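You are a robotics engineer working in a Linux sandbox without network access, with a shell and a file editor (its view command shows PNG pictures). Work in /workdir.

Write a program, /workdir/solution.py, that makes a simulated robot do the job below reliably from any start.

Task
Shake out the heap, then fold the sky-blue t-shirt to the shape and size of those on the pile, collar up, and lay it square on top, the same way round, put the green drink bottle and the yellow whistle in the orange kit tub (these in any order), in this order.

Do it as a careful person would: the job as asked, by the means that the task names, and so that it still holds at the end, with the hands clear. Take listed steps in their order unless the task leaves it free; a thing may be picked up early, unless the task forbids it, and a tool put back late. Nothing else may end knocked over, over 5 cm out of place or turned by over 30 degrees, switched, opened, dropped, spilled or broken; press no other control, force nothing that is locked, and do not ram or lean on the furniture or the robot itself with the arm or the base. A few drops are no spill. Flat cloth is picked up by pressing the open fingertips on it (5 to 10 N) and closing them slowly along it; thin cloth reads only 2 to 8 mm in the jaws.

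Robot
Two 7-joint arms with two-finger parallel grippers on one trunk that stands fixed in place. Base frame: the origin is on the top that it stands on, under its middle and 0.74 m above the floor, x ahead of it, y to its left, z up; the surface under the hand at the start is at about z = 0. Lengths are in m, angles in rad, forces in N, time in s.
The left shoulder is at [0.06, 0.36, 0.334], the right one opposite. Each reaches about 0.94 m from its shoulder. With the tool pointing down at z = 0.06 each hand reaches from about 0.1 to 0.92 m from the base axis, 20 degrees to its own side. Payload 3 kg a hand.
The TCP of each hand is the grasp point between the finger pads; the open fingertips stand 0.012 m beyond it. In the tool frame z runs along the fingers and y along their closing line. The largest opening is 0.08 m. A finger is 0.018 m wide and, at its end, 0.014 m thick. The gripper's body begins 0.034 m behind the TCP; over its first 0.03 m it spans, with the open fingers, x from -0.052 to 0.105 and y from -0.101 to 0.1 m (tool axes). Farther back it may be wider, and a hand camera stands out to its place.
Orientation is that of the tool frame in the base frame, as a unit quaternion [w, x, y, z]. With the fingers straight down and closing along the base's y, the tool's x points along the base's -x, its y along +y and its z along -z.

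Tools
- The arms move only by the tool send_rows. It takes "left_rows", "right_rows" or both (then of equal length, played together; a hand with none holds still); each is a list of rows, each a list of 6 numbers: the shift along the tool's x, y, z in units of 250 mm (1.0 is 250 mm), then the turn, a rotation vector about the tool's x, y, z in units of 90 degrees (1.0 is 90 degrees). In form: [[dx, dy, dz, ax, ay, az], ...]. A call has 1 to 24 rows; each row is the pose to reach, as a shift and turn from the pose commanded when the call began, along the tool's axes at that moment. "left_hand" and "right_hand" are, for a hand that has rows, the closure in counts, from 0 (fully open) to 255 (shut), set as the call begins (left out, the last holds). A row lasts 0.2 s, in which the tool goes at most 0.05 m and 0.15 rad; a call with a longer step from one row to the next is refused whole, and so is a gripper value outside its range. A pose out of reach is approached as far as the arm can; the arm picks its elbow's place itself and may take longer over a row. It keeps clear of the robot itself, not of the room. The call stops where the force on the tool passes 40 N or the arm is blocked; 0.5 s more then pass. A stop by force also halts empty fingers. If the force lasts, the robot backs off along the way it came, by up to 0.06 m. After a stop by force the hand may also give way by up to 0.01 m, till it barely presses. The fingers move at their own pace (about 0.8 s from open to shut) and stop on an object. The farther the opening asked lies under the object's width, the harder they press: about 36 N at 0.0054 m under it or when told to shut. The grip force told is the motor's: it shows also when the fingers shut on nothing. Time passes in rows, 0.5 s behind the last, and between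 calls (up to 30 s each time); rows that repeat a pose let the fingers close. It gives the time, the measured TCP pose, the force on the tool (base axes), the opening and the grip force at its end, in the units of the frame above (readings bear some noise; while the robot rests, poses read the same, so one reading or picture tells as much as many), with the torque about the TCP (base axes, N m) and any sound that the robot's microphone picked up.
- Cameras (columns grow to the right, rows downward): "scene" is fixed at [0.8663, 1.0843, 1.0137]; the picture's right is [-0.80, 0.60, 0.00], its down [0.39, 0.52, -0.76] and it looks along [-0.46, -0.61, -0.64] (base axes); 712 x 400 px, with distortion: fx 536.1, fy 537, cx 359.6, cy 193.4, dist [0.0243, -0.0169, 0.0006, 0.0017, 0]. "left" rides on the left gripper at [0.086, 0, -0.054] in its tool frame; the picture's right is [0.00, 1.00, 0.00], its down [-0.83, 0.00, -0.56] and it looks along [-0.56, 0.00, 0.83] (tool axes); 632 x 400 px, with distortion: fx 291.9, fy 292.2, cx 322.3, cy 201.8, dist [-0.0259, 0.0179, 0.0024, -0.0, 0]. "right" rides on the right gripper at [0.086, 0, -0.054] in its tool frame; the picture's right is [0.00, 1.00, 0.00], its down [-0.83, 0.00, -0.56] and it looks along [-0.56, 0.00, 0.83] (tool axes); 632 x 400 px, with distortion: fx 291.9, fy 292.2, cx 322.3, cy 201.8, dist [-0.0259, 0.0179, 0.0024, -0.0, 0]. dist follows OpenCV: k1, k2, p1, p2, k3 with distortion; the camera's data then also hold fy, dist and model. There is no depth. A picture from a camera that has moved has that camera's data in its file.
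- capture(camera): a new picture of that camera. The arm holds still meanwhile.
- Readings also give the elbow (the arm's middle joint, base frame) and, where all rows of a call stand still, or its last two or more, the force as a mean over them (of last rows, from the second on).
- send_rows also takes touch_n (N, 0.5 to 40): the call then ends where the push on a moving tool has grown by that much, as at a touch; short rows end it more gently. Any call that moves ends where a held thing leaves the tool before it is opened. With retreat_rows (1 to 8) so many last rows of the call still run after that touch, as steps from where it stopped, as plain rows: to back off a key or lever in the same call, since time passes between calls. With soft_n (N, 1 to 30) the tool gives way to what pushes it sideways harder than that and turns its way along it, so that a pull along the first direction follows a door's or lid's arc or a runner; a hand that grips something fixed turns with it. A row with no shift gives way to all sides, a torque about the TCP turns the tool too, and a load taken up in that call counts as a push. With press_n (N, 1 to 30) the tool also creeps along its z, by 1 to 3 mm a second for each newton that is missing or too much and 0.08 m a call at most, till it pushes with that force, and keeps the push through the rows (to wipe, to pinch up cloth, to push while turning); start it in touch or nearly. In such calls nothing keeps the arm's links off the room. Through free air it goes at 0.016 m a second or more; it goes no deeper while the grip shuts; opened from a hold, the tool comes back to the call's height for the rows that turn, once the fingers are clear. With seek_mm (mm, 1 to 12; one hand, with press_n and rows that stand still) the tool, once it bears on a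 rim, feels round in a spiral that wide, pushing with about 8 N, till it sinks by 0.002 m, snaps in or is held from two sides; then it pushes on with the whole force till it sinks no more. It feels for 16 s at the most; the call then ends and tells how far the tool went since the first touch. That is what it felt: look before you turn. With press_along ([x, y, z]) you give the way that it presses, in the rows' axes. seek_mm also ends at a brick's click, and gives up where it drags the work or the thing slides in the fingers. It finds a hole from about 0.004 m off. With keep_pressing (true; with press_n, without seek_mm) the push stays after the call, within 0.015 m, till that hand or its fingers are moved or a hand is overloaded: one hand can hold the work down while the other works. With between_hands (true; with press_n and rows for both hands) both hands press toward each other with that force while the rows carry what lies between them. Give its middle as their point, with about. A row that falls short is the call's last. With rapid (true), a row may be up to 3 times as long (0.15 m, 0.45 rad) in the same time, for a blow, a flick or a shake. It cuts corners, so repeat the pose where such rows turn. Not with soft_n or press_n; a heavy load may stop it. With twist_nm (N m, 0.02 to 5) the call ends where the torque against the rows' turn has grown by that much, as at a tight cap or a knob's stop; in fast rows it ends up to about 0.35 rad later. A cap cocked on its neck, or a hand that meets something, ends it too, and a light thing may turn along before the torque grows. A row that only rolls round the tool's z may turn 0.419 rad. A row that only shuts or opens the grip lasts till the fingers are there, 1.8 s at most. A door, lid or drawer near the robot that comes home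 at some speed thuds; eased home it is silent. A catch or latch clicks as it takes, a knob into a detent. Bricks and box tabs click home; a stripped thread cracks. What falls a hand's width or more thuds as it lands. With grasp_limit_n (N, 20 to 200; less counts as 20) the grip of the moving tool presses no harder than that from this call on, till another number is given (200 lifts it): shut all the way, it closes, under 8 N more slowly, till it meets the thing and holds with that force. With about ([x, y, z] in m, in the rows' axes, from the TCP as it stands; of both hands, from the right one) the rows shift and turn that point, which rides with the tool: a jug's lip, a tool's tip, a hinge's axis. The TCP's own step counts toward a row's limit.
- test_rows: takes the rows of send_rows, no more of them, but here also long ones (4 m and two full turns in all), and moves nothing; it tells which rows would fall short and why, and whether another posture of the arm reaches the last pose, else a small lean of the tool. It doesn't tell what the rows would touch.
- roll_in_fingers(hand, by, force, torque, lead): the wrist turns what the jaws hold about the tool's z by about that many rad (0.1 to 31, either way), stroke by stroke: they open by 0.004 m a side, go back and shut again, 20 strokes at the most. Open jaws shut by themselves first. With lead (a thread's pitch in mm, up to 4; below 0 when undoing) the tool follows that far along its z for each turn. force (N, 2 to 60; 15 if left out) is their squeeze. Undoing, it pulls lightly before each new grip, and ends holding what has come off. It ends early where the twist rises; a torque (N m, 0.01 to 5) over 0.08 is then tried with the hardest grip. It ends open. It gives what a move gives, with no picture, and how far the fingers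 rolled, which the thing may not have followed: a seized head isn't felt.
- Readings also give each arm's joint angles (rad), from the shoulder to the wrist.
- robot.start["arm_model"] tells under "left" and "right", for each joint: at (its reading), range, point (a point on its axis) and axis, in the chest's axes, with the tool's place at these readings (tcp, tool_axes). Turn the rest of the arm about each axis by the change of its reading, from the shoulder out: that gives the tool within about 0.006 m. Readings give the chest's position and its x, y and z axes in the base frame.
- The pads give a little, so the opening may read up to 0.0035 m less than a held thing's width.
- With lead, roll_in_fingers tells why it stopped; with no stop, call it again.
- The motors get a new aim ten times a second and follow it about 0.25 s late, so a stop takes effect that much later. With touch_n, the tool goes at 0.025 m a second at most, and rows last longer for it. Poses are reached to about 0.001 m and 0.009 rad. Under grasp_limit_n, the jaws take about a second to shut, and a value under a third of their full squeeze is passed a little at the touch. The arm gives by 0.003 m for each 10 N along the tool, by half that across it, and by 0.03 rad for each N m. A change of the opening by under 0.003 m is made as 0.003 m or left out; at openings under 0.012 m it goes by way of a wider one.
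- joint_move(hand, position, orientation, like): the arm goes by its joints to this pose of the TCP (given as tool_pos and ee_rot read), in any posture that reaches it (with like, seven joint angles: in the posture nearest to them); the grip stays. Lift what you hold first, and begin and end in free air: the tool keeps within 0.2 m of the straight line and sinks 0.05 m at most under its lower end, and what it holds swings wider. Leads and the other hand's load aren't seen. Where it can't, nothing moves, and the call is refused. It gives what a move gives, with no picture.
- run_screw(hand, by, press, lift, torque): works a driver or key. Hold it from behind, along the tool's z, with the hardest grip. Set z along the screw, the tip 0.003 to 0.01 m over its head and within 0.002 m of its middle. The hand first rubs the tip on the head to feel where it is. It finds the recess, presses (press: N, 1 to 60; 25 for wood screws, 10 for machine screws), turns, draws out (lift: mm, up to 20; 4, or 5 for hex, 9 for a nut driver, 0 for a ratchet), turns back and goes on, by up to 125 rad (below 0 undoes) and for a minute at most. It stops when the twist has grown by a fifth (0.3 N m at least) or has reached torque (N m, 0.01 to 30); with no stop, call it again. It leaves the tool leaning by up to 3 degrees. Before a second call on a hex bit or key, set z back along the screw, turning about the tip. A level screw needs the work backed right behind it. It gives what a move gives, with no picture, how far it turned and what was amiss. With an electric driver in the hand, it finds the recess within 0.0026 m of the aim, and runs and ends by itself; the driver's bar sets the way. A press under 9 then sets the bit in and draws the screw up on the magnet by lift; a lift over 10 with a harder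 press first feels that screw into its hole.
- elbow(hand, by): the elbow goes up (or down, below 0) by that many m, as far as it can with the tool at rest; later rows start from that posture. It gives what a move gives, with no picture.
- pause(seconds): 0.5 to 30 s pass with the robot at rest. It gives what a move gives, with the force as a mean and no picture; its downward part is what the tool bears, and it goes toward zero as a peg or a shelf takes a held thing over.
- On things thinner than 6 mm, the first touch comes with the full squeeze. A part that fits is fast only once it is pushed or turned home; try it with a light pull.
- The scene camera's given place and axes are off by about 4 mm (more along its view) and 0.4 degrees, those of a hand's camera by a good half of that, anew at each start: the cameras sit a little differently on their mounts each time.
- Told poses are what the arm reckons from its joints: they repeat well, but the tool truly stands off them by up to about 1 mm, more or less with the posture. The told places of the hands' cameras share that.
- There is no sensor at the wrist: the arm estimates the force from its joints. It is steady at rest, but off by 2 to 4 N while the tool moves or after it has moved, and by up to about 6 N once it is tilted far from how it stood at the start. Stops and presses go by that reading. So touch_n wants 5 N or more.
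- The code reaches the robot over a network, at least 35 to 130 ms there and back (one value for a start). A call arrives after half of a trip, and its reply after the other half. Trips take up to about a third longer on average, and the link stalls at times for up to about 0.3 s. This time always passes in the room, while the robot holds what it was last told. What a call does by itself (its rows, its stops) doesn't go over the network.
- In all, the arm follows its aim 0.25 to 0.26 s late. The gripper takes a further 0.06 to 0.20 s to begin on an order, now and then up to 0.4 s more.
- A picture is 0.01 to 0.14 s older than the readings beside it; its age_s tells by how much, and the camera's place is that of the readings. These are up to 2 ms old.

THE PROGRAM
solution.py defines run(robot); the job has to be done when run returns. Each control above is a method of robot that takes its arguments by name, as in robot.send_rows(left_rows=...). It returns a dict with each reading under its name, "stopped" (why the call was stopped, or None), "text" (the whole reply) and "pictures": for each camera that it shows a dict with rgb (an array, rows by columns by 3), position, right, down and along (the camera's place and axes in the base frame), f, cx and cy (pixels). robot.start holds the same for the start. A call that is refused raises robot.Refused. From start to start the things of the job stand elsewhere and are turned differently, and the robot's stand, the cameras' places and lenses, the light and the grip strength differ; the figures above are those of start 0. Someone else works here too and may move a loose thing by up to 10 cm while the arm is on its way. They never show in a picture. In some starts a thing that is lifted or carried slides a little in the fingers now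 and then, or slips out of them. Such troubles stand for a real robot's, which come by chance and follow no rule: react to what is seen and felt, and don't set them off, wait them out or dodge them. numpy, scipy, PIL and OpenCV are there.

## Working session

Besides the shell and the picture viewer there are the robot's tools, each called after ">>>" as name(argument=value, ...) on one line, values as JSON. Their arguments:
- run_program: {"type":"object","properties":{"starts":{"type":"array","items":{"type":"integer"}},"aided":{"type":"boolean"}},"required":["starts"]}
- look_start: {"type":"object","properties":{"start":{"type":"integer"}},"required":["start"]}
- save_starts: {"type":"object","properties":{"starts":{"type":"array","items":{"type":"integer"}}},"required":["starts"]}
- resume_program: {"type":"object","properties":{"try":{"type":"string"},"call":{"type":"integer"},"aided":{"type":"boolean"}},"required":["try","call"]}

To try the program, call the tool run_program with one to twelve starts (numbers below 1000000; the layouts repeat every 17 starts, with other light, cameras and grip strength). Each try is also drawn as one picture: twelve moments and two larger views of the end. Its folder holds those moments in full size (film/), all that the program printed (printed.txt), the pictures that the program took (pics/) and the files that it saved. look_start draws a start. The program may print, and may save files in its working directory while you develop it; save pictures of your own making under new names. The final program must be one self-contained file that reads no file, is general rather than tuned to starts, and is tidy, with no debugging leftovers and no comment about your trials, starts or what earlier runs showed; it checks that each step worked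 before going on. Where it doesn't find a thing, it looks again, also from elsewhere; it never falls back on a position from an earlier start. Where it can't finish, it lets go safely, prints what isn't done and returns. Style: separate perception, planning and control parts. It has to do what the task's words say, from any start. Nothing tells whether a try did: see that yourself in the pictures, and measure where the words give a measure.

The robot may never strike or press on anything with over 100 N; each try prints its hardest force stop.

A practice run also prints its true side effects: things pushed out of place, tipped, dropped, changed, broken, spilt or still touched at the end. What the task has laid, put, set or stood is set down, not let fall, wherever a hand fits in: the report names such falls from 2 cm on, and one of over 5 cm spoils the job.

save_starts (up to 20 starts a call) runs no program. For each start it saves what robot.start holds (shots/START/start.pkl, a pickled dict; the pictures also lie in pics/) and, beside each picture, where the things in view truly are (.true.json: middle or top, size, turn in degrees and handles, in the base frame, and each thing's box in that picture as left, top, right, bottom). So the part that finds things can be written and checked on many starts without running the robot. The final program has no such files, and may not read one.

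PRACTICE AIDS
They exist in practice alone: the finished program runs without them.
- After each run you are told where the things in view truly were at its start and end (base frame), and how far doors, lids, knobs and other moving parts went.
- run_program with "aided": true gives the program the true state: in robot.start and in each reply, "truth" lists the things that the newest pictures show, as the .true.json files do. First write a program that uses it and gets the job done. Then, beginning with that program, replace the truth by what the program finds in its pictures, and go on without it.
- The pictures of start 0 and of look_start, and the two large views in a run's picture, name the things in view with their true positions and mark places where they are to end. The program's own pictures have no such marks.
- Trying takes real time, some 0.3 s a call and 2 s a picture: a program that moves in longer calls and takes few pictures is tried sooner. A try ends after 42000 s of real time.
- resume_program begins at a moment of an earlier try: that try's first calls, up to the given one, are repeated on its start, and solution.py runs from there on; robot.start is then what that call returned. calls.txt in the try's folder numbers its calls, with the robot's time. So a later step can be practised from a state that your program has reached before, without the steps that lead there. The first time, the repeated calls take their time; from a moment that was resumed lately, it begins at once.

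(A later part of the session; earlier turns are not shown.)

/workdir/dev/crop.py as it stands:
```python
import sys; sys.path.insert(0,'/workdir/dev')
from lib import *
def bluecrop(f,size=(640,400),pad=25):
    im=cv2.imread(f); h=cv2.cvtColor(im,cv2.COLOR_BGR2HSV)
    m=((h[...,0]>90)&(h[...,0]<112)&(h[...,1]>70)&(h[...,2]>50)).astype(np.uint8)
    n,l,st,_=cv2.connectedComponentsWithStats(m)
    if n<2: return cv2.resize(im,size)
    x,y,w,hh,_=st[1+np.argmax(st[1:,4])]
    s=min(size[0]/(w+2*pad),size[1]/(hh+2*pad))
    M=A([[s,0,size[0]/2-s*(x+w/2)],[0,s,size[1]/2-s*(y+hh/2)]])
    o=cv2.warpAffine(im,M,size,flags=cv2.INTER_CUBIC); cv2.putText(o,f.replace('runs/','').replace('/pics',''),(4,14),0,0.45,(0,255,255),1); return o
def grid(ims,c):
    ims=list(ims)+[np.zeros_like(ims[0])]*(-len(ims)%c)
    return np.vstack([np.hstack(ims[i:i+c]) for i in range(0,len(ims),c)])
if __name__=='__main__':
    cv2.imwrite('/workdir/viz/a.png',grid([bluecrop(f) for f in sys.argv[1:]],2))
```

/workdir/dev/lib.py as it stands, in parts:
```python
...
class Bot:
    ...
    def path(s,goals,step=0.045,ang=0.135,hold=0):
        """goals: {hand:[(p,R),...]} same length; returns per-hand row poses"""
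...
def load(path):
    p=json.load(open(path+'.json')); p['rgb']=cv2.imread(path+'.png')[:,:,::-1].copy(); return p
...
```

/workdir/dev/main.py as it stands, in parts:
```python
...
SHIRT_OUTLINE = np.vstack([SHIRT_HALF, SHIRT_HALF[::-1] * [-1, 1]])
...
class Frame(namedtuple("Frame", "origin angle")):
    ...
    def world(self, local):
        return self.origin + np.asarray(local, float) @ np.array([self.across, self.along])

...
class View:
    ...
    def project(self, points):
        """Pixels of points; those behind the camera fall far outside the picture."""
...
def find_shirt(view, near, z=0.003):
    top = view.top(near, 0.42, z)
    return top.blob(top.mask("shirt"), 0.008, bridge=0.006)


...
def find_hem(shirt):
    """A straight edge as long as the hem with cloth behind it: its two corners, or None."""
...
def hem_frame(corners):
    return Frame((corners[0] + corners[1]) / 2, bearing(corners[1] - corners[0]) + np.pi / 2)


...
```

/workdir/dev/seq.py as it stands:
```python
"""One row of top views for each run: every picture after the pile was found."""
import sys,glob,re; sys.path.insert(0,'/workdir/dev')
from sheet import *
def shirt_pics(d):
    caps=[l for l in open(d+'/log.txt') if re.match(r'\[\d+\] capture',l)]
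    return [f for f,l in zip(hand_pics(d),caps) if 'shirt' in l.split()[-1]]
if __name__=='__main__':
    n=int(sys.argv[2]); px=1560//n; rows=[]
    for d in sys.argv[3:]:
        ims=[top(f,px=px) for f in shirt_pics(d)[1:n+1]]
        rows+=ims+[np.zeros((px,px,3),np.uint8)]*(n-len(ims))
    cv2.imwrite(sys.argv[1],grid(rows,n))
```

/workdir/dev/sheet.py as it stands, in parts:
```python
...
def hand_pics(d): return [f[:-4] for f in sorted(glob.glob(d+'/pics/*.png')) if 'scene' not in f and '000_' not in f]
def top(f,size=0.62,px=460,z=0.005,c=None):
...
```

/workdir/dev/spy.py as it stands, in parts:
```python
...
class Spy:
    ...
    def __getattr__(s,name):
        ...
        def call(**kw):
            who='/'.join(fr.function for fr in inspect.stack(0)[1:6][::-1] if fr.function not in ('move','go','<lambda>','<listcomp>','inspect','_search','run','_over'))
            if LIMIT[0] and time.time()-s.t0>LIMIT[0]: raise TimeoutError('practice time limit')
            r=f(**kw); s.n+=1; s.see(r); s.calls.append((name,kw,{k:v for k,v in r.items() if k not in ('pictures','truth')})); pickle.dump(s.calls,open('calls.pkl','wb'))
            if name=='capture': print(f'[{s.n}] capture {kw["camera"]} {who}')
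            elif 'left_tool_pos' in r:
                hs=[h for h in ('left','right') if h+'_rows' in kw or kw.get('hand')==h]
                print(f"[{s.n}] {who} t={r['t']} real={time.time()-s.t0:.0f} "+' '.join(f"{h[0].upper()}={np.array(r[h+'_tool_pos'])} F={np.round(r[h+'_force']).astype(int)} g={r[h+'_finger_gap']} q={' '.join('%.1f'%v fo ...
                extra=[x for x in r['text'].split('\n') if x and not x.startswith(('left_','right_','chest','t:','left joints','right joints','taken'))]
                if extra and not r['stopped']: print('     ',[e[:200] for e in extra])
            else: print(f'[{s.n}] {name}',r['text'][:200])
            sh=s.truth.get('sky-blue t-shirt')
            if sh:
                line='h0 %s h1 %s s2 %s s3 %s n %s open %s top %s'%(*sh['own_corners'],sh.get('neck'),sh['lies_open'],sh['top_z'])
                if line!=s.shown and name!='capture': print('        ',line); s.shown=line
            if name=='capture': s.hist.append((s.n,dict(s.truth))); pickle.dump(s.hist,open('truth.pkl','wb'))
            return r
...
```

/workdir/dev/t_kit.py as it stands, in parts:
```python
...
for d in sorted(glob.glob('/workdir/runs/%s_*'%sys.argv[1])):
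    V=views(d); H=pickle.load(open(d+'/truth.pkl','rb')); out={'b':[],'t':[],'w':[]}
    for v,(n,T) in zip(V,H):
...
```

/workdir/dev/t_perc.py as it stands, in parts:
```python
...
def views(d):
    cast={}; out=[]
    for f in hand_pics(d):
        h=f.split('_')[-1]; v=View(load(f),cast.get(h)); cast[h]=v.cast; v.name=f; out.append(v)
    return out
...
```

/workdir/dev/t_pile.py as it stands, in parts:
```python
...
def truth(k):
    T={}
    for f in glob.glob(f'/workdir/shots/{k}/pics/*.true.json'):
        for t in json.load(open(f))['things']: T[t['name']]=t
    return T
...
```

```bash
cd /workdir; python3 dev/seq.py viz/a.png 6 runs/010_start{3,8,12,16}; cat dev/sheet.py; cat dev/mock.py | head -80
```

```text
import sys,glob; sys.path.insert(0,'/workdir/dev')
from lib import *
from crop import grid
def hand_pics(d): return [f[:-4] for f in sorted(glob.glob(d+'/pics/*.png')) if 'scene' not in f and '000_' not in f]
def top(f,size=0.62,px=460,z=0.005,c=None):
    p=load(f)
    if c is None:
        h=cv2.cvtColor(p['rgb'],cv2.COLOR_RGB2HSV); m=((h[...,0]>90)&(h[...,0]<112)&(h[...,1]>60)&(h[...,2]>50)).astype(np.uint8)
        n,l,st,ce=cv2.connectedComponentsWithStats(m); 
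        if n<2: return np.zeros((px,px,3),np.uint8)
        x,y,w,hh,_=st[1+np.argmax(st[1:,4])]; c=on_plane(p,[[x+w/2,y+hh/2]])[0]
    r=size/px; im=ortho(p,z,(c[0]-size/2,c[0]+size/2-1e-9),(c[1]-size/2,c[1]+size/2-1e-9),r)[:px,:px,::-1].copy()
    cv2.putText(im,f.replace('/workdir/','').replace('runs/','').replace('/pics',''),(4,14),0,0.45,(0,255,255),1); return im
if __name__=='__main__':
    i=int(sys.argv[1]); cv2.imwrite(sys.argv[2],grid([top(hand_pics(d)[i],px=360) for d in sys.argv[3:]],4))
"""Kinematic stand-in for the robot: checks step sizes and reach only."""
import sys,os,pickle,json; sys.path.insert(0,'/workdir/dev')
from lib import *
from kin import Kin
class Refused(Exception): pass
class Mock:
    Refused=Refused
    def __init__(s,k):
        s.start=pickle.load(open(f'/workdir/shots/{k}/start.pkl','rb')); s.truth=json.load(open(f'/workdir/shots/{k}/pics/000_scene.true.json'))['things']
        s.start['truth']=s.truth; s.t=0; s.K={h:Kin(s.start['arm_model'][h]) for h in ('left','right')}; s.q={h:s.K[h].at.copy() for h in s.K}
        s.P={h:s.K[h].fk(s.q[h])[:2] for h in s.K}; s.bad=[]; s.n=0
    def reply(s):
        r={'stopped':None,'text':'','t':round(s.t,1),'truth':s.truth,'pictures':s.start['pictures']}
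        for h in s.K:
            q=Rot.from_matrix(s.P[h][1]).as_quat(); r.update({h+'_tool_pos':list(np.round(s.P[h][0],4).tolist()),h+'_ee_rot':[q[3],*q[:3]],h+'_force':[0,0,0],h+'_finger_gap':0.004})
        return r
    def send_rows(s,rapid=False,**kw):
        s.n+=1
        for h in s.K:
            rows=kw.get(h+'_rows')
            if rows is None: continue
            assert 1<=len(rows)<=24
            p0,R0=s.P[h]; n=len(rows)
            for i,r in enumerate(rows):
                p=p0+R0@A(r[:3])*0.25; R=R0@Rot.from_rotvec(A(r[3:])*np.pi/2).as_matrix(); f=3 if rapid else 1
                assert np.linalg.norm(p-s.P[h][0])<=0.05*f and Rot.from_matrix(R.T@s.P[h][1]).magnitude()<=0.15*f,(s.n,h,i)
                s.q[h],e,a=s.K[h].ik(p,R,s.q[h]); s.P[h]=(p,R)
                rad=np.linalg.norm((p-SH[h])[:2])
                if e>0.002 or a>0.02: s.bad.append((s.n,h,i,np.round(p,2).tolist(),round(e,3),round(a,2),round(rad,2)))
        s.t+=0.2*n+0.6
        return s.reply()
    def capture(s,camera): return s.reply()
    def pause(s,seconds): s.t+=seconds; return s.reply()
```

View /workdir/viz/a.png

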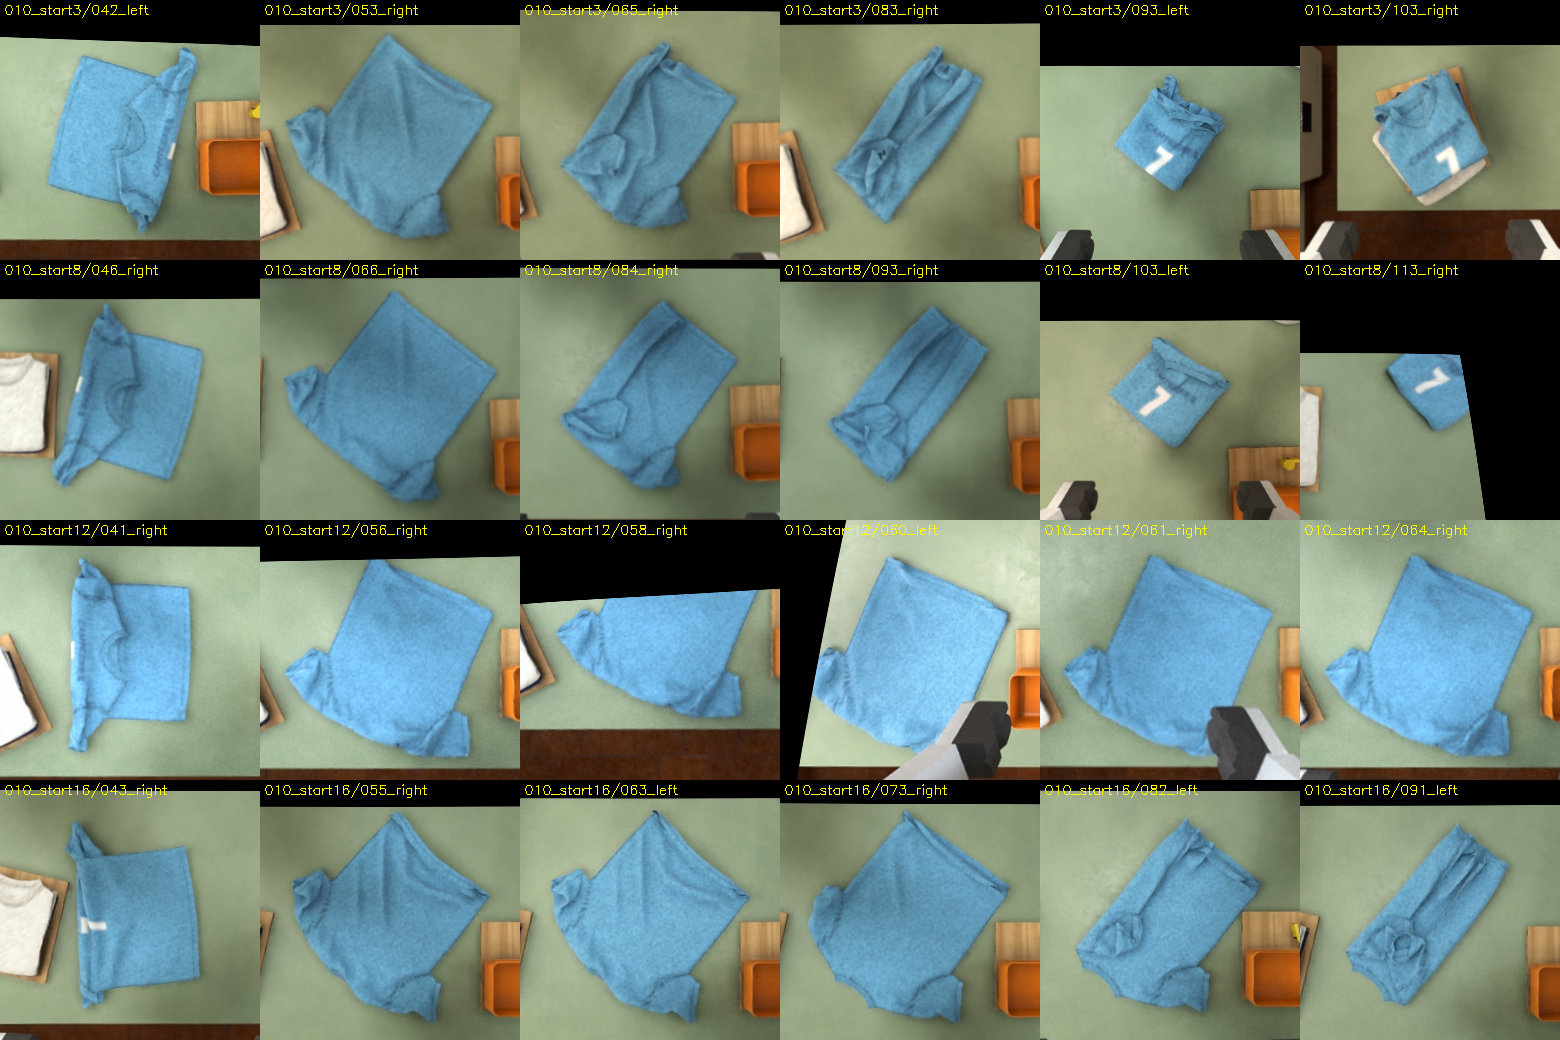

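```bash
cd /workdir; cat > dev/firsts.py <<'EOF'
import sys,re,pickle,os; sys.path.insert(0,'/workdir/dev')
from seq import *
def truth_for(d):
    H=pickle.load(open(d+'/truth.pkl','rb')); return dict(zip(hand_pics(d),[h[1] for h in H]))
if __name__=='__main__':
    ims=[]
    for d in sys.argv[2:]:
        caps=[l for l in open(d+'/log.txt') if l.startswith('[')]; T=truth_for(d); pics=iter(hand_pics(d)); last=''
        for l in caps:
            w=l.split()
            if w[1]=='capture':
                f=next(pics)
                if '_shake_out/let_go' in last and 'shirt' in w[-1]:
                    s=T[f]['sky-blue t-shirt']; c=np.array(s['own_corners']); a=c[1]-c[0]; b=(c[2]+c[3]-c[0]-c[1])
                    im=top(f,px=310); cv2.putText(im,'+' if a[0]*b[1]-a[1]*b[0]>0 else '-',(10,60),0,1.2,(0,0,255),2); ims.append(im)
                last=''
            elif 'travel' not in w[1]: last=w[1]
    cv2.imwrite(sys.argv[1],grid(ims,5))
EOF
python3 dev/firsts.py viz/a.png runs/010_start*
```

```text
(no output)
```

View /workdir/viz/a.png

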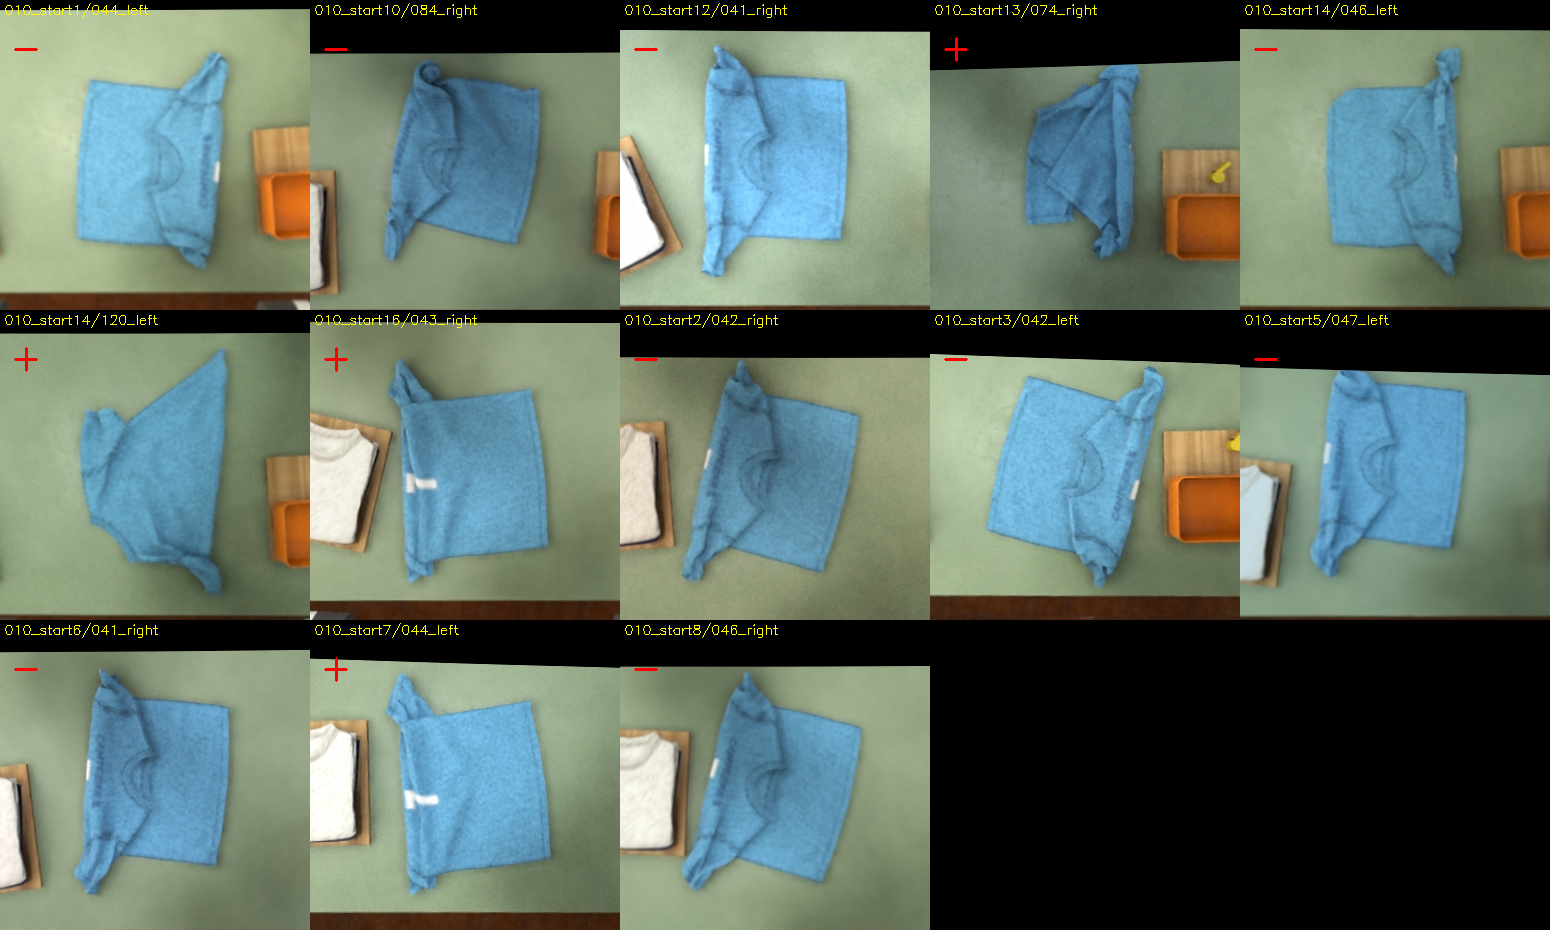

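```bash
cd /workdir; cat dev/t_perc.py | head -30; cat > dev/t_outline.py <<'EOF'
import sys; sys.path.insert(0,'/workdir/dev')
from lib import *
import main as M
from t_perc import views
import matplotlib
EOF
python3 -c "import matplotlib; print(matplotlib.__version__)"; cat dev/lib.py | head -50
```

```text
import sys,glob; sys.path.insert(0,'/workdir/dev')
from lib import load,ortho,json
from crop import grid
from sheet import hand_pics
from main import *
def canvas(v,c,half,px=360,z=0.003):
    t=v.top(c,half,z,2*half/px); uv=v.project(np.dstack([t.xy,np.full(t.xy.shape[:2],z)])).astype(np.float32)
    im=np.clip(cv2.remap(v.rgb,uv,None,cv2.INTER_LINEAR),0,255).astype(np.uint8)[:,:,::-1].copy()
    return im,lambda p:np.int32(np.round((np.asarray(p)[...,:2]-t.corner)/t.cell)[...,::-1])
def views(d):
    cast={}; out=[]
    for f in hand_pics(d):
        h=f.split('_')[-1]; v=View(load(f),cast.get(h)); cast[h]=v.cast; v.name=f; out.append(v)
    return out
if __name__=='__main__':
    ims=[];P=[]
    for d in sorted(glob.glob('/workdir/runs/005_*')):
        V=views(d)
        for v in V[2:-1]:
            s=find_shirt(v,v.origin[:2]); im,px=canvas(v,s.centre,0.3,300)
            cv2.polylines(im,[px(s.outline)],True,(255,255,255),1)
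            for p,n in farthest_corners(s): cv2.line(im,px(p),px(p+n*0.03),(0,0,255),2)
            h=find_hem(s)
            if h: cv2.line(im,px(h[0]),px(h[1]),(0,255,255),1); cv2.circle(im,px(h[0]),4,(0,255,255))
            cv2.putText(im,v.name[18:].replace('/pics','')+' print=%d'%shows_print(s),(4,12),0,0.4,(0,255,255),1); ims.append(im)
        for v in V[:2]:
            s=find_shirt(v,v.origin[:2])
            if s and s.whole and len(ims)%3==0:
                im,px=canvas(v,s.centre,0.2,300)
                for p,n in farthest_corners(s): cv2.line(im,px(p),px(p+n*0.02),(0,0,255),2)
import time, json, pickle
import numpy as np, cv2
from scipy.spatial.transform import Rotation as Rot, Slerp
A=np.array
def unit(v):
    v=np.asarray(v,float); return v/np.linalg.norm(v)
def frame(z,y):
    z=unit(z); y=np.asarray(y,float); y=unit(y-z*(y@z))
    return np.column_stack([np.cross(y,z),y,z])
def down(yaw=0.,pitch=0.):
    """fingers down; yaw about vertical; pitch>0 tips the fingers toward the heading"""
    return Rot.from_euler('ZY',[yaw,-pitch]).as_matrix()@np.diag([-1.,1,-1])
def gapc(g): return int(round(np.clip(255*(1-g/0.08),0,255)))
class Bot:
    def __init__(s,robot):
        s.r=robot; s.last=robot.start; s.t0=time.time(); s.n=0; s.truth=robot.start.get('truth')
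        if 'left_tool_pos' not in s.last:
            s.last=robot.pause(seconds=0.5)
    def pose(s,h):
        q=s.last[h+'_ee_rot']
        return A(s.last[h+'_tool_pos'],float),Rot.from_quat([q[1],q[2],q[3],q[0]]).as_matrix()
    def note(s,r,tag=''):
        s.n+=1
        if 'left_tool_pos' in r: s.last=r
        if r.get('truth'): s.truth=r['truth']
        l=s.last
        print(f"[{s.n}] {tag} t={l['t']} real={time.time()-s.t0:.0f} stop={r.get('stopped')} L={l['left_tool_pos']} F={l['left_force']} g={l['left_finger_gap']} R={l['right_tool_pos']} F={l['right_force']} g={l['right_finger_gap']}",flush=True)
        extra=[x for x in r['text'].split('\n') if not x.startswith(('left_','right_','chest','t:','left joints','right joints','taken'))]
        if extra: print('     ',extra,flush=True)
    def shirt(s):
        for t in s.truth or []:
            if t['name'].startswith('sky'): return t
    def rows(s,h,poses):
        p0,R0=s.pose(h)
        return [list(R0.T@(A(p)-p0)/0.25)+list(Rot.from_matrix(R0.T@R).as_rotvec()/(np.pi/2)) for p,R in poses]
    def play(s,left=None,right=None,lg=None,rg=None,tag='',**kw):
        n=len(left if left is not None else right)
        for i in range(0,n,24):
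            a=dict(kw)
            if left is not None:
                a['left_rows']=s.rows('left',left[i:i+24])
                if lg is not None: a['left_hand']=gapc(lg)
            if right is not None:
                a['right_rows']=s.rows('right',right[i:i+24])
                if rg is not None: a['right_hand']=gapc(rg)
            r=s.r.send_rows(**a); s.note(r,tag)
            if r['stopped']: break
        return r
    def path(s,goals,step=0.045,ang=0.135,hold=0):
        """goals: {hand:[(p,R),...]} same length; returns per-hand row poses"""Traceback (most recent call last):
  File "<string>", line 1, in <module>
    import matplotlib; print(matplotlib.__version__)
    ^^^^^^^^^^^^^^^^^
ModuleNotFoundError: No module named 'matplotlib'
```

```bash
cd /workdir; cat > dev/t_outline.py <<'EOF'
import sys,re; sys.path.insert(0,'/workdir/dev')
from t_perc import *
ims=[]
for d in sorted(glob.glob('/workdir/runs/010_start*')):
    caps=[l for l in open(d+'/log.txt') if l.startswith('[')]; V=iter(views(d)); last=''
    for l in caps:
        w=l.split()
        if w[1]=='capture':
            v=next(V)
            if '_lay_by_hem/comb_off' in last:
                s=find_shirt(v,(0.43,0)); h=s and find_hem(s)
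                if h:
                    F=hem_frame(h); px=380; u=(np.arange(px)-px/2)*0.0015
                    P=F.world(np.dstack(np.meshgrid(u,0.21-u))); uv=v.project(np.dstack([P,np.full((px,px),0.003)])).astype(np.float32)
                    im=np.clip(cv2.remap(v.rgb,uv,None,cv2.INTER_LINEAR),0,255).astype(np.uint8)[:,:,::-1].copy()
                    cv2.polylines(im,[np.int32((SHIRT_OUTLINE-[0,.21])*[1,-1]/0.0015+px/2)],True,(0,0,255),1)
                    cv2.putText(im,v.name[18:].replace('/pics',''),(4,12),0,0.4,(0,255,255),1); ims.append(im)
            last=''
        elif 'travel' not in w[1]: last=w[1]
cv2.imwrite('viz/a.png',grid(ims[:12],4)); print(len(ims))
EOF
python3 dev/t_outline.py
```

```text
10
```

View /workdir/viz/a.png

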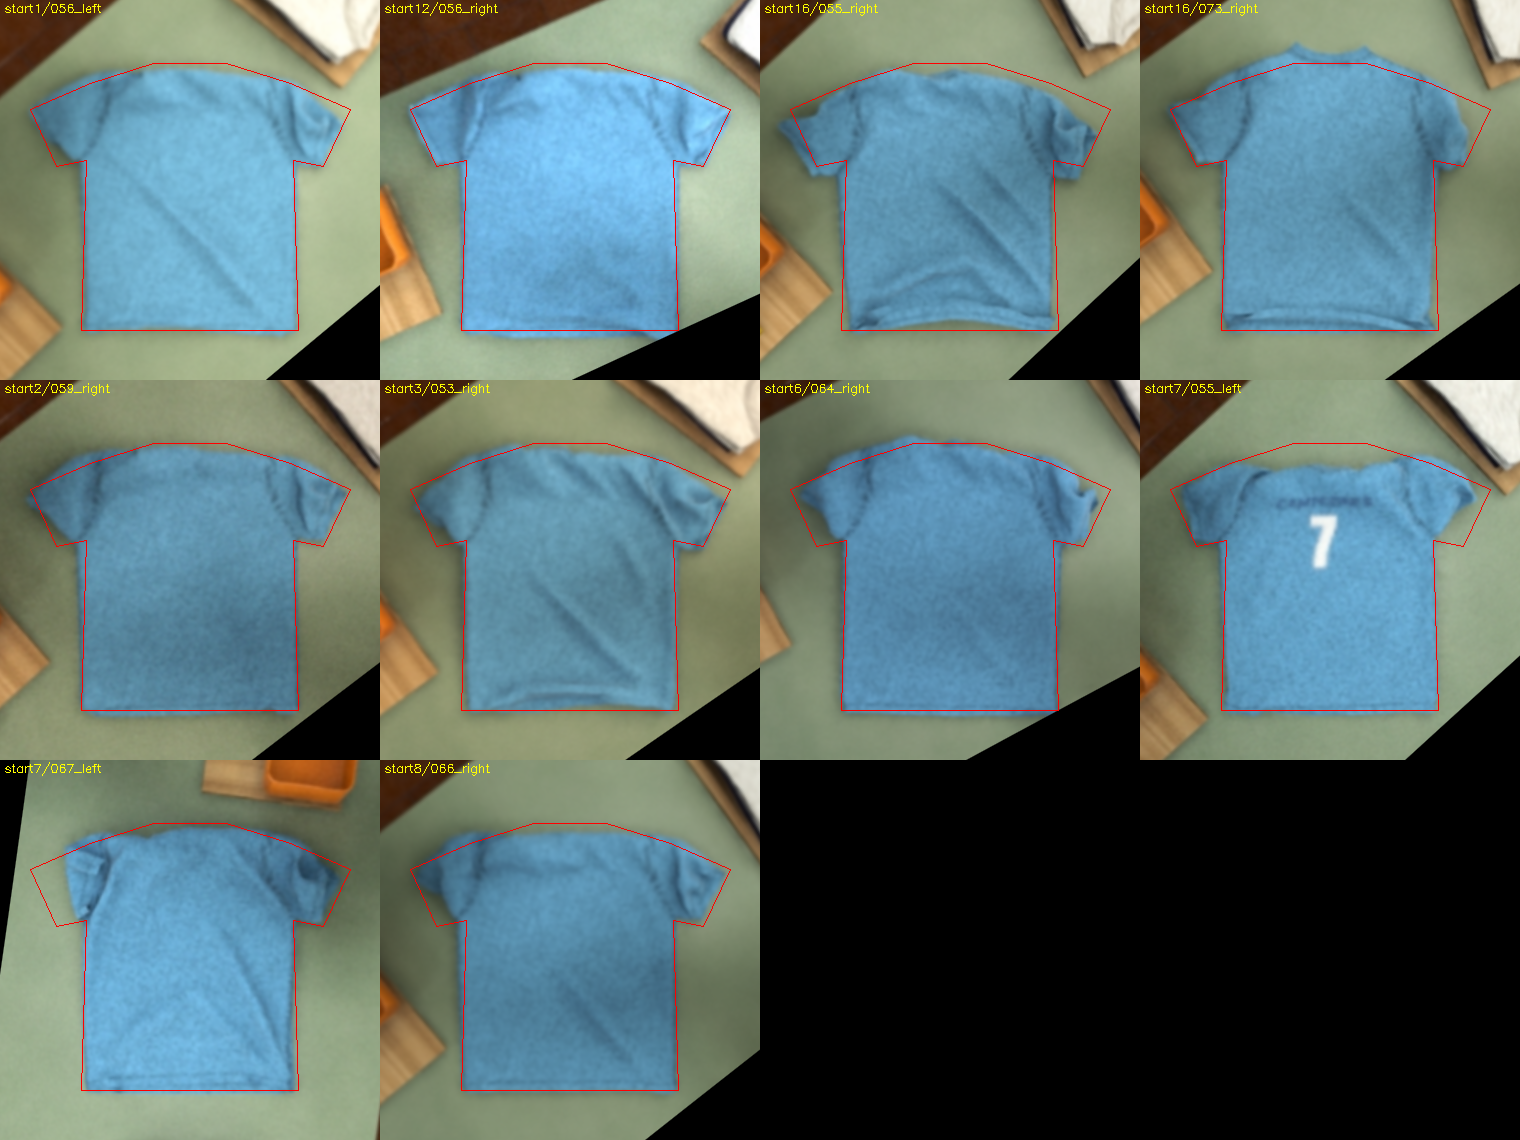

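```bash
cd /workdir; cat dev/t_plan.py; cat dev/t_pile.py | head -20; grep -v '^         h0' runs/009_start0/log.txt | cut -c1-220 | head -60
```

```text
from t_perc import *
import time
def reach(h,P): 
    r=np.linalg.norm(P-SHOULDER[h],axis=-1); return np.minimum(r-REACH[0],REACH[1]-r)
def pair(Pa,Pb):
    out=[]
    for L,R in ((Pa,Pb),(Pb,Pa)):
        out.append(np.minimum(np.minimum(reach('left',L),reach('right',R))+0.02,(L[...,1]-R[...,1]+0.12)))
    return np.maximum(*out)
ims=[]
for d in sorted(glob.glob('/workdir/runs/005_*'),key=lambda s:int(s.split('start')[1])):
    V=views(d)[:2]; M=TableMap(V)
    # bottle parked
    g=ndimage.binary_dilation(M.of('green'),iterations=9)&~M.of('orange','wood','yellow')
    class M2(TableMap):
        def of(s,*n):
            s.kind[g]=2; return TableMap.of(s,*n)
    M=M2(V)
    G=np.stack(np.meshgrid(np.arange(0.1,0.75,0.01),np.arange(-0.4,0.45,0.01),indexing='ij'),-1).reshape(-1,2)
    res=[]
    for deg in list(range(-105,1,15))+[90,105,120,135,150,165,180]:
        th=np.radians(deg); F=Frame(np.zeros(2),th); W=lambda p:G+F.world(p)
        S={}
        S['cloth']=np.min([M.room(M.cloth_room,W(p)) for p in np.vstack([along_polygon(SHIRT_OUTLINE,0.04),SHIRT_OUTLINE,[[0.09,-0.03],[-.09,-.03],[.05,-0.05],[-.05,-0.05]]])],axis=0)
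        hc=lambda p,ys:np.max([M.hand_clearance(W(p),th+y) for y in ys],axis=0)
        S['side']=np.min([hc([s*u,v],(0,np.pi)) for s in (-1,1) for u,v in ((0.145,0.018),(0.213,0.315))],axis=0)+0.01
        S['last']=np.min([hc([s*u,v],(s*np.pi/2,)) for s in (-1,1) for u,v in ((0.072,0.368),(0.072,-0.03),(0.145,0))],axis=0)+0.01
        S['rs']=np.min([pair(W([s*0.145,0.018]),W([s*0.213,0.315])) for s in (-1,1)],axis=0)
        S['rl']=np.min([pair(W([u,v]),W([-u,v])) for u,v in ((0.072,0.368),(0.072,-0.03),(0.145,0))],axis=0)
        m=np.min(list(S.values()),axis=0); i=np.argmax(m); res.append((deg,m[i],G[i]))
    print(d[-7:],' '.join('%d:%d'%(a,b*1000) for a,b,_ in res))
    im=cv2.applyColorMap((M.kind*28).astype(np.uint8),cv2.COLORMAP_TURBO); im[M.cloth_room<0]//=2; im[M.hand_room<0]=(im[M.hand_room<0]//2+[0,0,120])
    for deg,col in ((-45,(255,255,255)),(135,(0,0,0))):
        a,b,o=[r for r in res if r[0]==deg][0]; cv2.polylines(im,[np.int32((Frame(o,np.radians(a)).world(SHIRT_OUTLINE)-M.xy[0,0])/M.CELL)[:,::-1]],True,col,1)
    ims.append(im)
cv2.imwrite('/workdir/viz/a.png',grid(ims,4))
from t_perc import *
def truth(k):
    T={}
    for f in glob.glob(f'/workdir/shots/{k}/pics/*.true.json'):
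        for t in json.load(open(f))['things']: T[t['name']]=t
    return T
if __name__=='__main__':
  ims=[]
  for k,i in ((13,1),(11,1),(10,1)):
    T=truth(k); v=views(f'/workdir/runs/005_start{k}')[i]; w=T['folded white t-shirt']; print(w,T.get('folded blue t-shirt'),T['shirt board'])
    im,px=canvas(v,w['centre'][:2],0.17,500,0.044)
    F=Frame(np.array(w['centre'][:2]),np.radians(w['yaw']-90)); cv2.polylines(im,[px(F.world(rectangle(w['size'][0]/2,-w['size'][1]/2,w['size'][1]/2)))],True,(0,0,255),1)
    b=white_patch(v.top(w['centre'],0.24,0.044)); cv2.polylines(im,[px(b.outline)],True,(255,0,0),1); ims.append(im)
  cv2.imwrite('/workdir/viz/a.png',grid(ims,3))
[1] survey/travel t=2.0 real=6 L=[0.386 0.36  0.535] F=[-1 -1  1] g=0.0799 R=[ 0.386 -0.3    0.535] F=[ 2  2 -1] g=0.0799
[2] capture left <module>/survey/picture
[3] capture right <module>/survey/picture
[4] look/travel t=4.2 real=17 L=[0.344 0.077 0.329] F=[-2  2  0] g=0.0799 R=[ 0.37 -0.46  0.33] F=[1 0 1] g=0.0799
[5] capture left item/look/picture
  >> item Item(frame=Frame(origin=array([0.24 , 0.093]), angle=0.0), z=0.124, standing=True)
  >> plan_parking [ 0.28 -0.38]
[6] g/_feasible/travel t=6.4 real=25 L=[0.369 0.46  0.33 ] F=[-1 -1  2] g=0.0799 R=[ 0.37 -0.46  0.33] F=[ 2  0 -1] g=0.0799
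[7] test_rows left hand would fall short: row 9, 10 (row 9: the arm would meet the other arm; short by 0.068 m and 0.122 rad; another posture of the arm reaches the last pose)
[8] test_rows left hand would fall short: row 9, 10 (row 9: the arm would meet the other arm; short by 0.069 m and 0.0 rad; another posture of the arm reaches the last pose)
[9] test_rows left hand would fall short: row 11 (row 11: the arm would meet the other arm; short by 0.067 m and 0.0 rad; another posture of the arm reaches the last pose)
[10] test_rows left hand would fall short: row 11, 12 (row 11: the arm would meet the other arm; short by 0.066 m and 0.105 rad; another posture of the arm reaches the last pose)
[11] test_rows left hand would fall short: row 10, 11 (row 10: the arm would meet the other arm; short by 0.069 m and 0.227 rad; another posture of the arm reaches the last pose)
[12] test_rows left hand would fall short: row 10, 11 (row 10: the arm would meet the other arm; short by 0.066 m and 0.227 rad; another posture of the arm reaches the last pose)
[13] test_rows left hand would fall short: row 9, 10 (row 9: the arm would meet the other arm; short by 0.07 m and 0.122 rad; another posture of the arm reaches the last pose)
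[14] test_rows left hand would fall short: row 11, 12 (row 11: the arm would meet the other arm; short by 0.067 m and 0.122 rad; another posture of the arm reaches the last pose)
[15] test_rows left hand would fall short: row 9, 10 (row 9: the arm would meet the other arm; short by 0.07 m and 0.122 rad; another posture of the arm reaches the last pose)
[16] test_rows left hand would fall short: row 14, 15 (row 14: the arm would meet the other arm; short by 0.066 m and 0.105 rad; another posture of the arm reaches the last pose)
[17] test_rows left hand would fall short: row 12 (row 12: the arm would meet the other arm; short by 0.066 m and 0.209 rad; another posture of the arm reaches the last pose)
[18] test_rows left hand would fall short: row 15, 16 (row 15: the arm would meet the other arm; short by 0.065 m and 0.209 rad; another posture of the arm reaches the last pose)
  >> _feasible ('left', [[0.24, 0.093, 0.124, -0.785, 0.0], [0.28, -0.38, 0.124, -1.571, 0.0]])
[19] g/_transfer/travel t=9.2 real=58 L=[0.24  0.094 0.214] F=[-2  1  0] g=0.0799
[20] capture left park_bottle/g/_transfer/picture
  >> shows_at True
[21] park_bottle/g/_transfer t=10.2 real=62 L=[0.24  0.093 0.159] F=[-2  0  1] g=0.0799
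[22] park_bottle/g/_transfer/feel_down t=12.2 real=68 L=[0.24  0.093 0.124] F=[-2  1  0] g=0.0799
[23] park_bottle/g/_transfer/squeeze t=14.0 real=77 L=[0.24  0.093 0.124] F=[-3  0 -1] g=0.0398
[24] park_bottle/g/_transfer/_carry t=17.8 real=96 L=[ 0.28  -0.38   0.181] F=[-2 -1 -2] g=0.0398
[25] g/_transfer/_carry/feel_down t=21.3 real=115 L=[ 0.28  -0.38   0.124] F=[ 0  0 -2] g=0.0398 STOP=stopped in row 14 (left hand): the force on the tool changed by as much as was asked; the commanded pose now lies on t
[26] park_bottle/g/_transfer/squeeze t=22.5 real=121 L=[ 0.28  -0.38   0.124] F=[ 0 -1  0] g=0.0487
[27] park_bottle/g/_transfer t=23.4 real=124 L=[ 0.279 -0.379  0.191] F=[-2 -4 -6] g=0.0487
  >> _transfer True
[28] park_bottle/survey/travel t=24.7 real=130 L=[ 0.281 -0.376  0.196] F=[-2  0 -1] g=0.0797 R=[ 0.374 -0.442  0.352] F=[ 0 -1  0] g=0.0799
      ['left hand out of reach, approached as far as the arm can: row 1 (row 1: the arm would meet the other arm; short by 0.086 m and 0.175 rad)']
[29] park_bottle/survey/travel t=27.5 real=141 L=[0.388 0.361 0.533] F=[-1 -1  1] g=0.0797
[30] park_bottle/survey/travel t=28.8 real=145 R=[ 0.385 -0.3    0.535] F=[1 0 0] g=0.0799
[31] capture left park_bottle/survey/picture
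[32] capture right park_bottle/survey/picture
[33] look/travel t=31.2 real=156 L=[0.142 0.657 0.36 ] F=[-2 -2  1] g=0.0797 R=[ 0.37 -0.46  0.33] F=[-1  1  1] g=0.0799
[34] capture left pile/look/picture
  >> pile Box(frame=Frame(origin=array([0.102, 0.563]), angle=np.float64(-3.1037621418569605)), size=array([0.19 , 0.229]))
[35] look/travel t=33.3 real=164 L=[0.451 0.663 0.361] F=[-2  1  1] g=0.0797 R=[ 0.37  -0.461  0.33 ] F=[-1 -1  1] g=0.0799
[36] capture left shirt/look/picture
[37] pack/survey/travel t=35.4 real=171 L=[0.388 0.361 0.533] F=[-4  0  1] g=0.0797 R=[ 0.386 -0.3    0.536] F=[ 2  0 -3] g=0.0799
[38] capture left pack/survey/picture
[39] capture right pack/survey/picture
[40] look/travel t=37.0 real=179 L=[0.372 0.461 0.328] F=[-2  0  1] g=0.0797 R=[ 0.347 -0.195  0.331] F=[1 0 0] g=0.0799
[41] capture right item/look/picture
  >> item Item(frame=Frame(origin=array([ 0.256, -0.19 ]), angle=-1.8481791846825182), z=0.016, standing=False)
[42] look/travel t=38.5 real=185 L=[0.372 0.46  0.328] F=[-2 -1  0] g=0.0797 R=[ 0.322 -0.103  0.351] F=[ 3  1 -4] g=0.0799
[43] capture right tub/look/picture
  >> tub Frame(origin=array([ 0.135, -0.114]), angle=np.float64(1.5764642930082715))
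[44] g/_feasible/travel t=41.3 real=195 L=[0.372 0.46  0.328] F=[-2 -1  0] g=0.0797 R=[ 0.371 -0.46   0.33 ] F=[ 2 -1 -1] g=0.0799
[45] test_rows every row is in reach
  >> _feasible ('left', [[0.256, -0.19, 0.016, -1.848, 0.0], [0.118, -0.148, 0.016, -1.565, 0.0]])
[46] g/_transfer/travel t=44.1 real=205 L=[ 0.256 -0.19   0.105] F=[-3  1  0] g=0.0547
[47] capture left pack/_put_in_tub/g/_transfer/picture
  >> shows_at True
[48] pack/_put_in_tub/g/_transfer t=45.2 real=209 L=[ 0.257 -0.19   0.051] F=[-3  0  1] g=0.0547
[49] _put_in_tub/g/_transfer/feel_down t=47.3 real=218 L=[ 0.258 -0.19   0.024] F=[-3  0  2] g=0.0547 STOP=stopped in row 8 (left hand): the force on the tool changed by as much as was asked; the commanded pose now lies 
```

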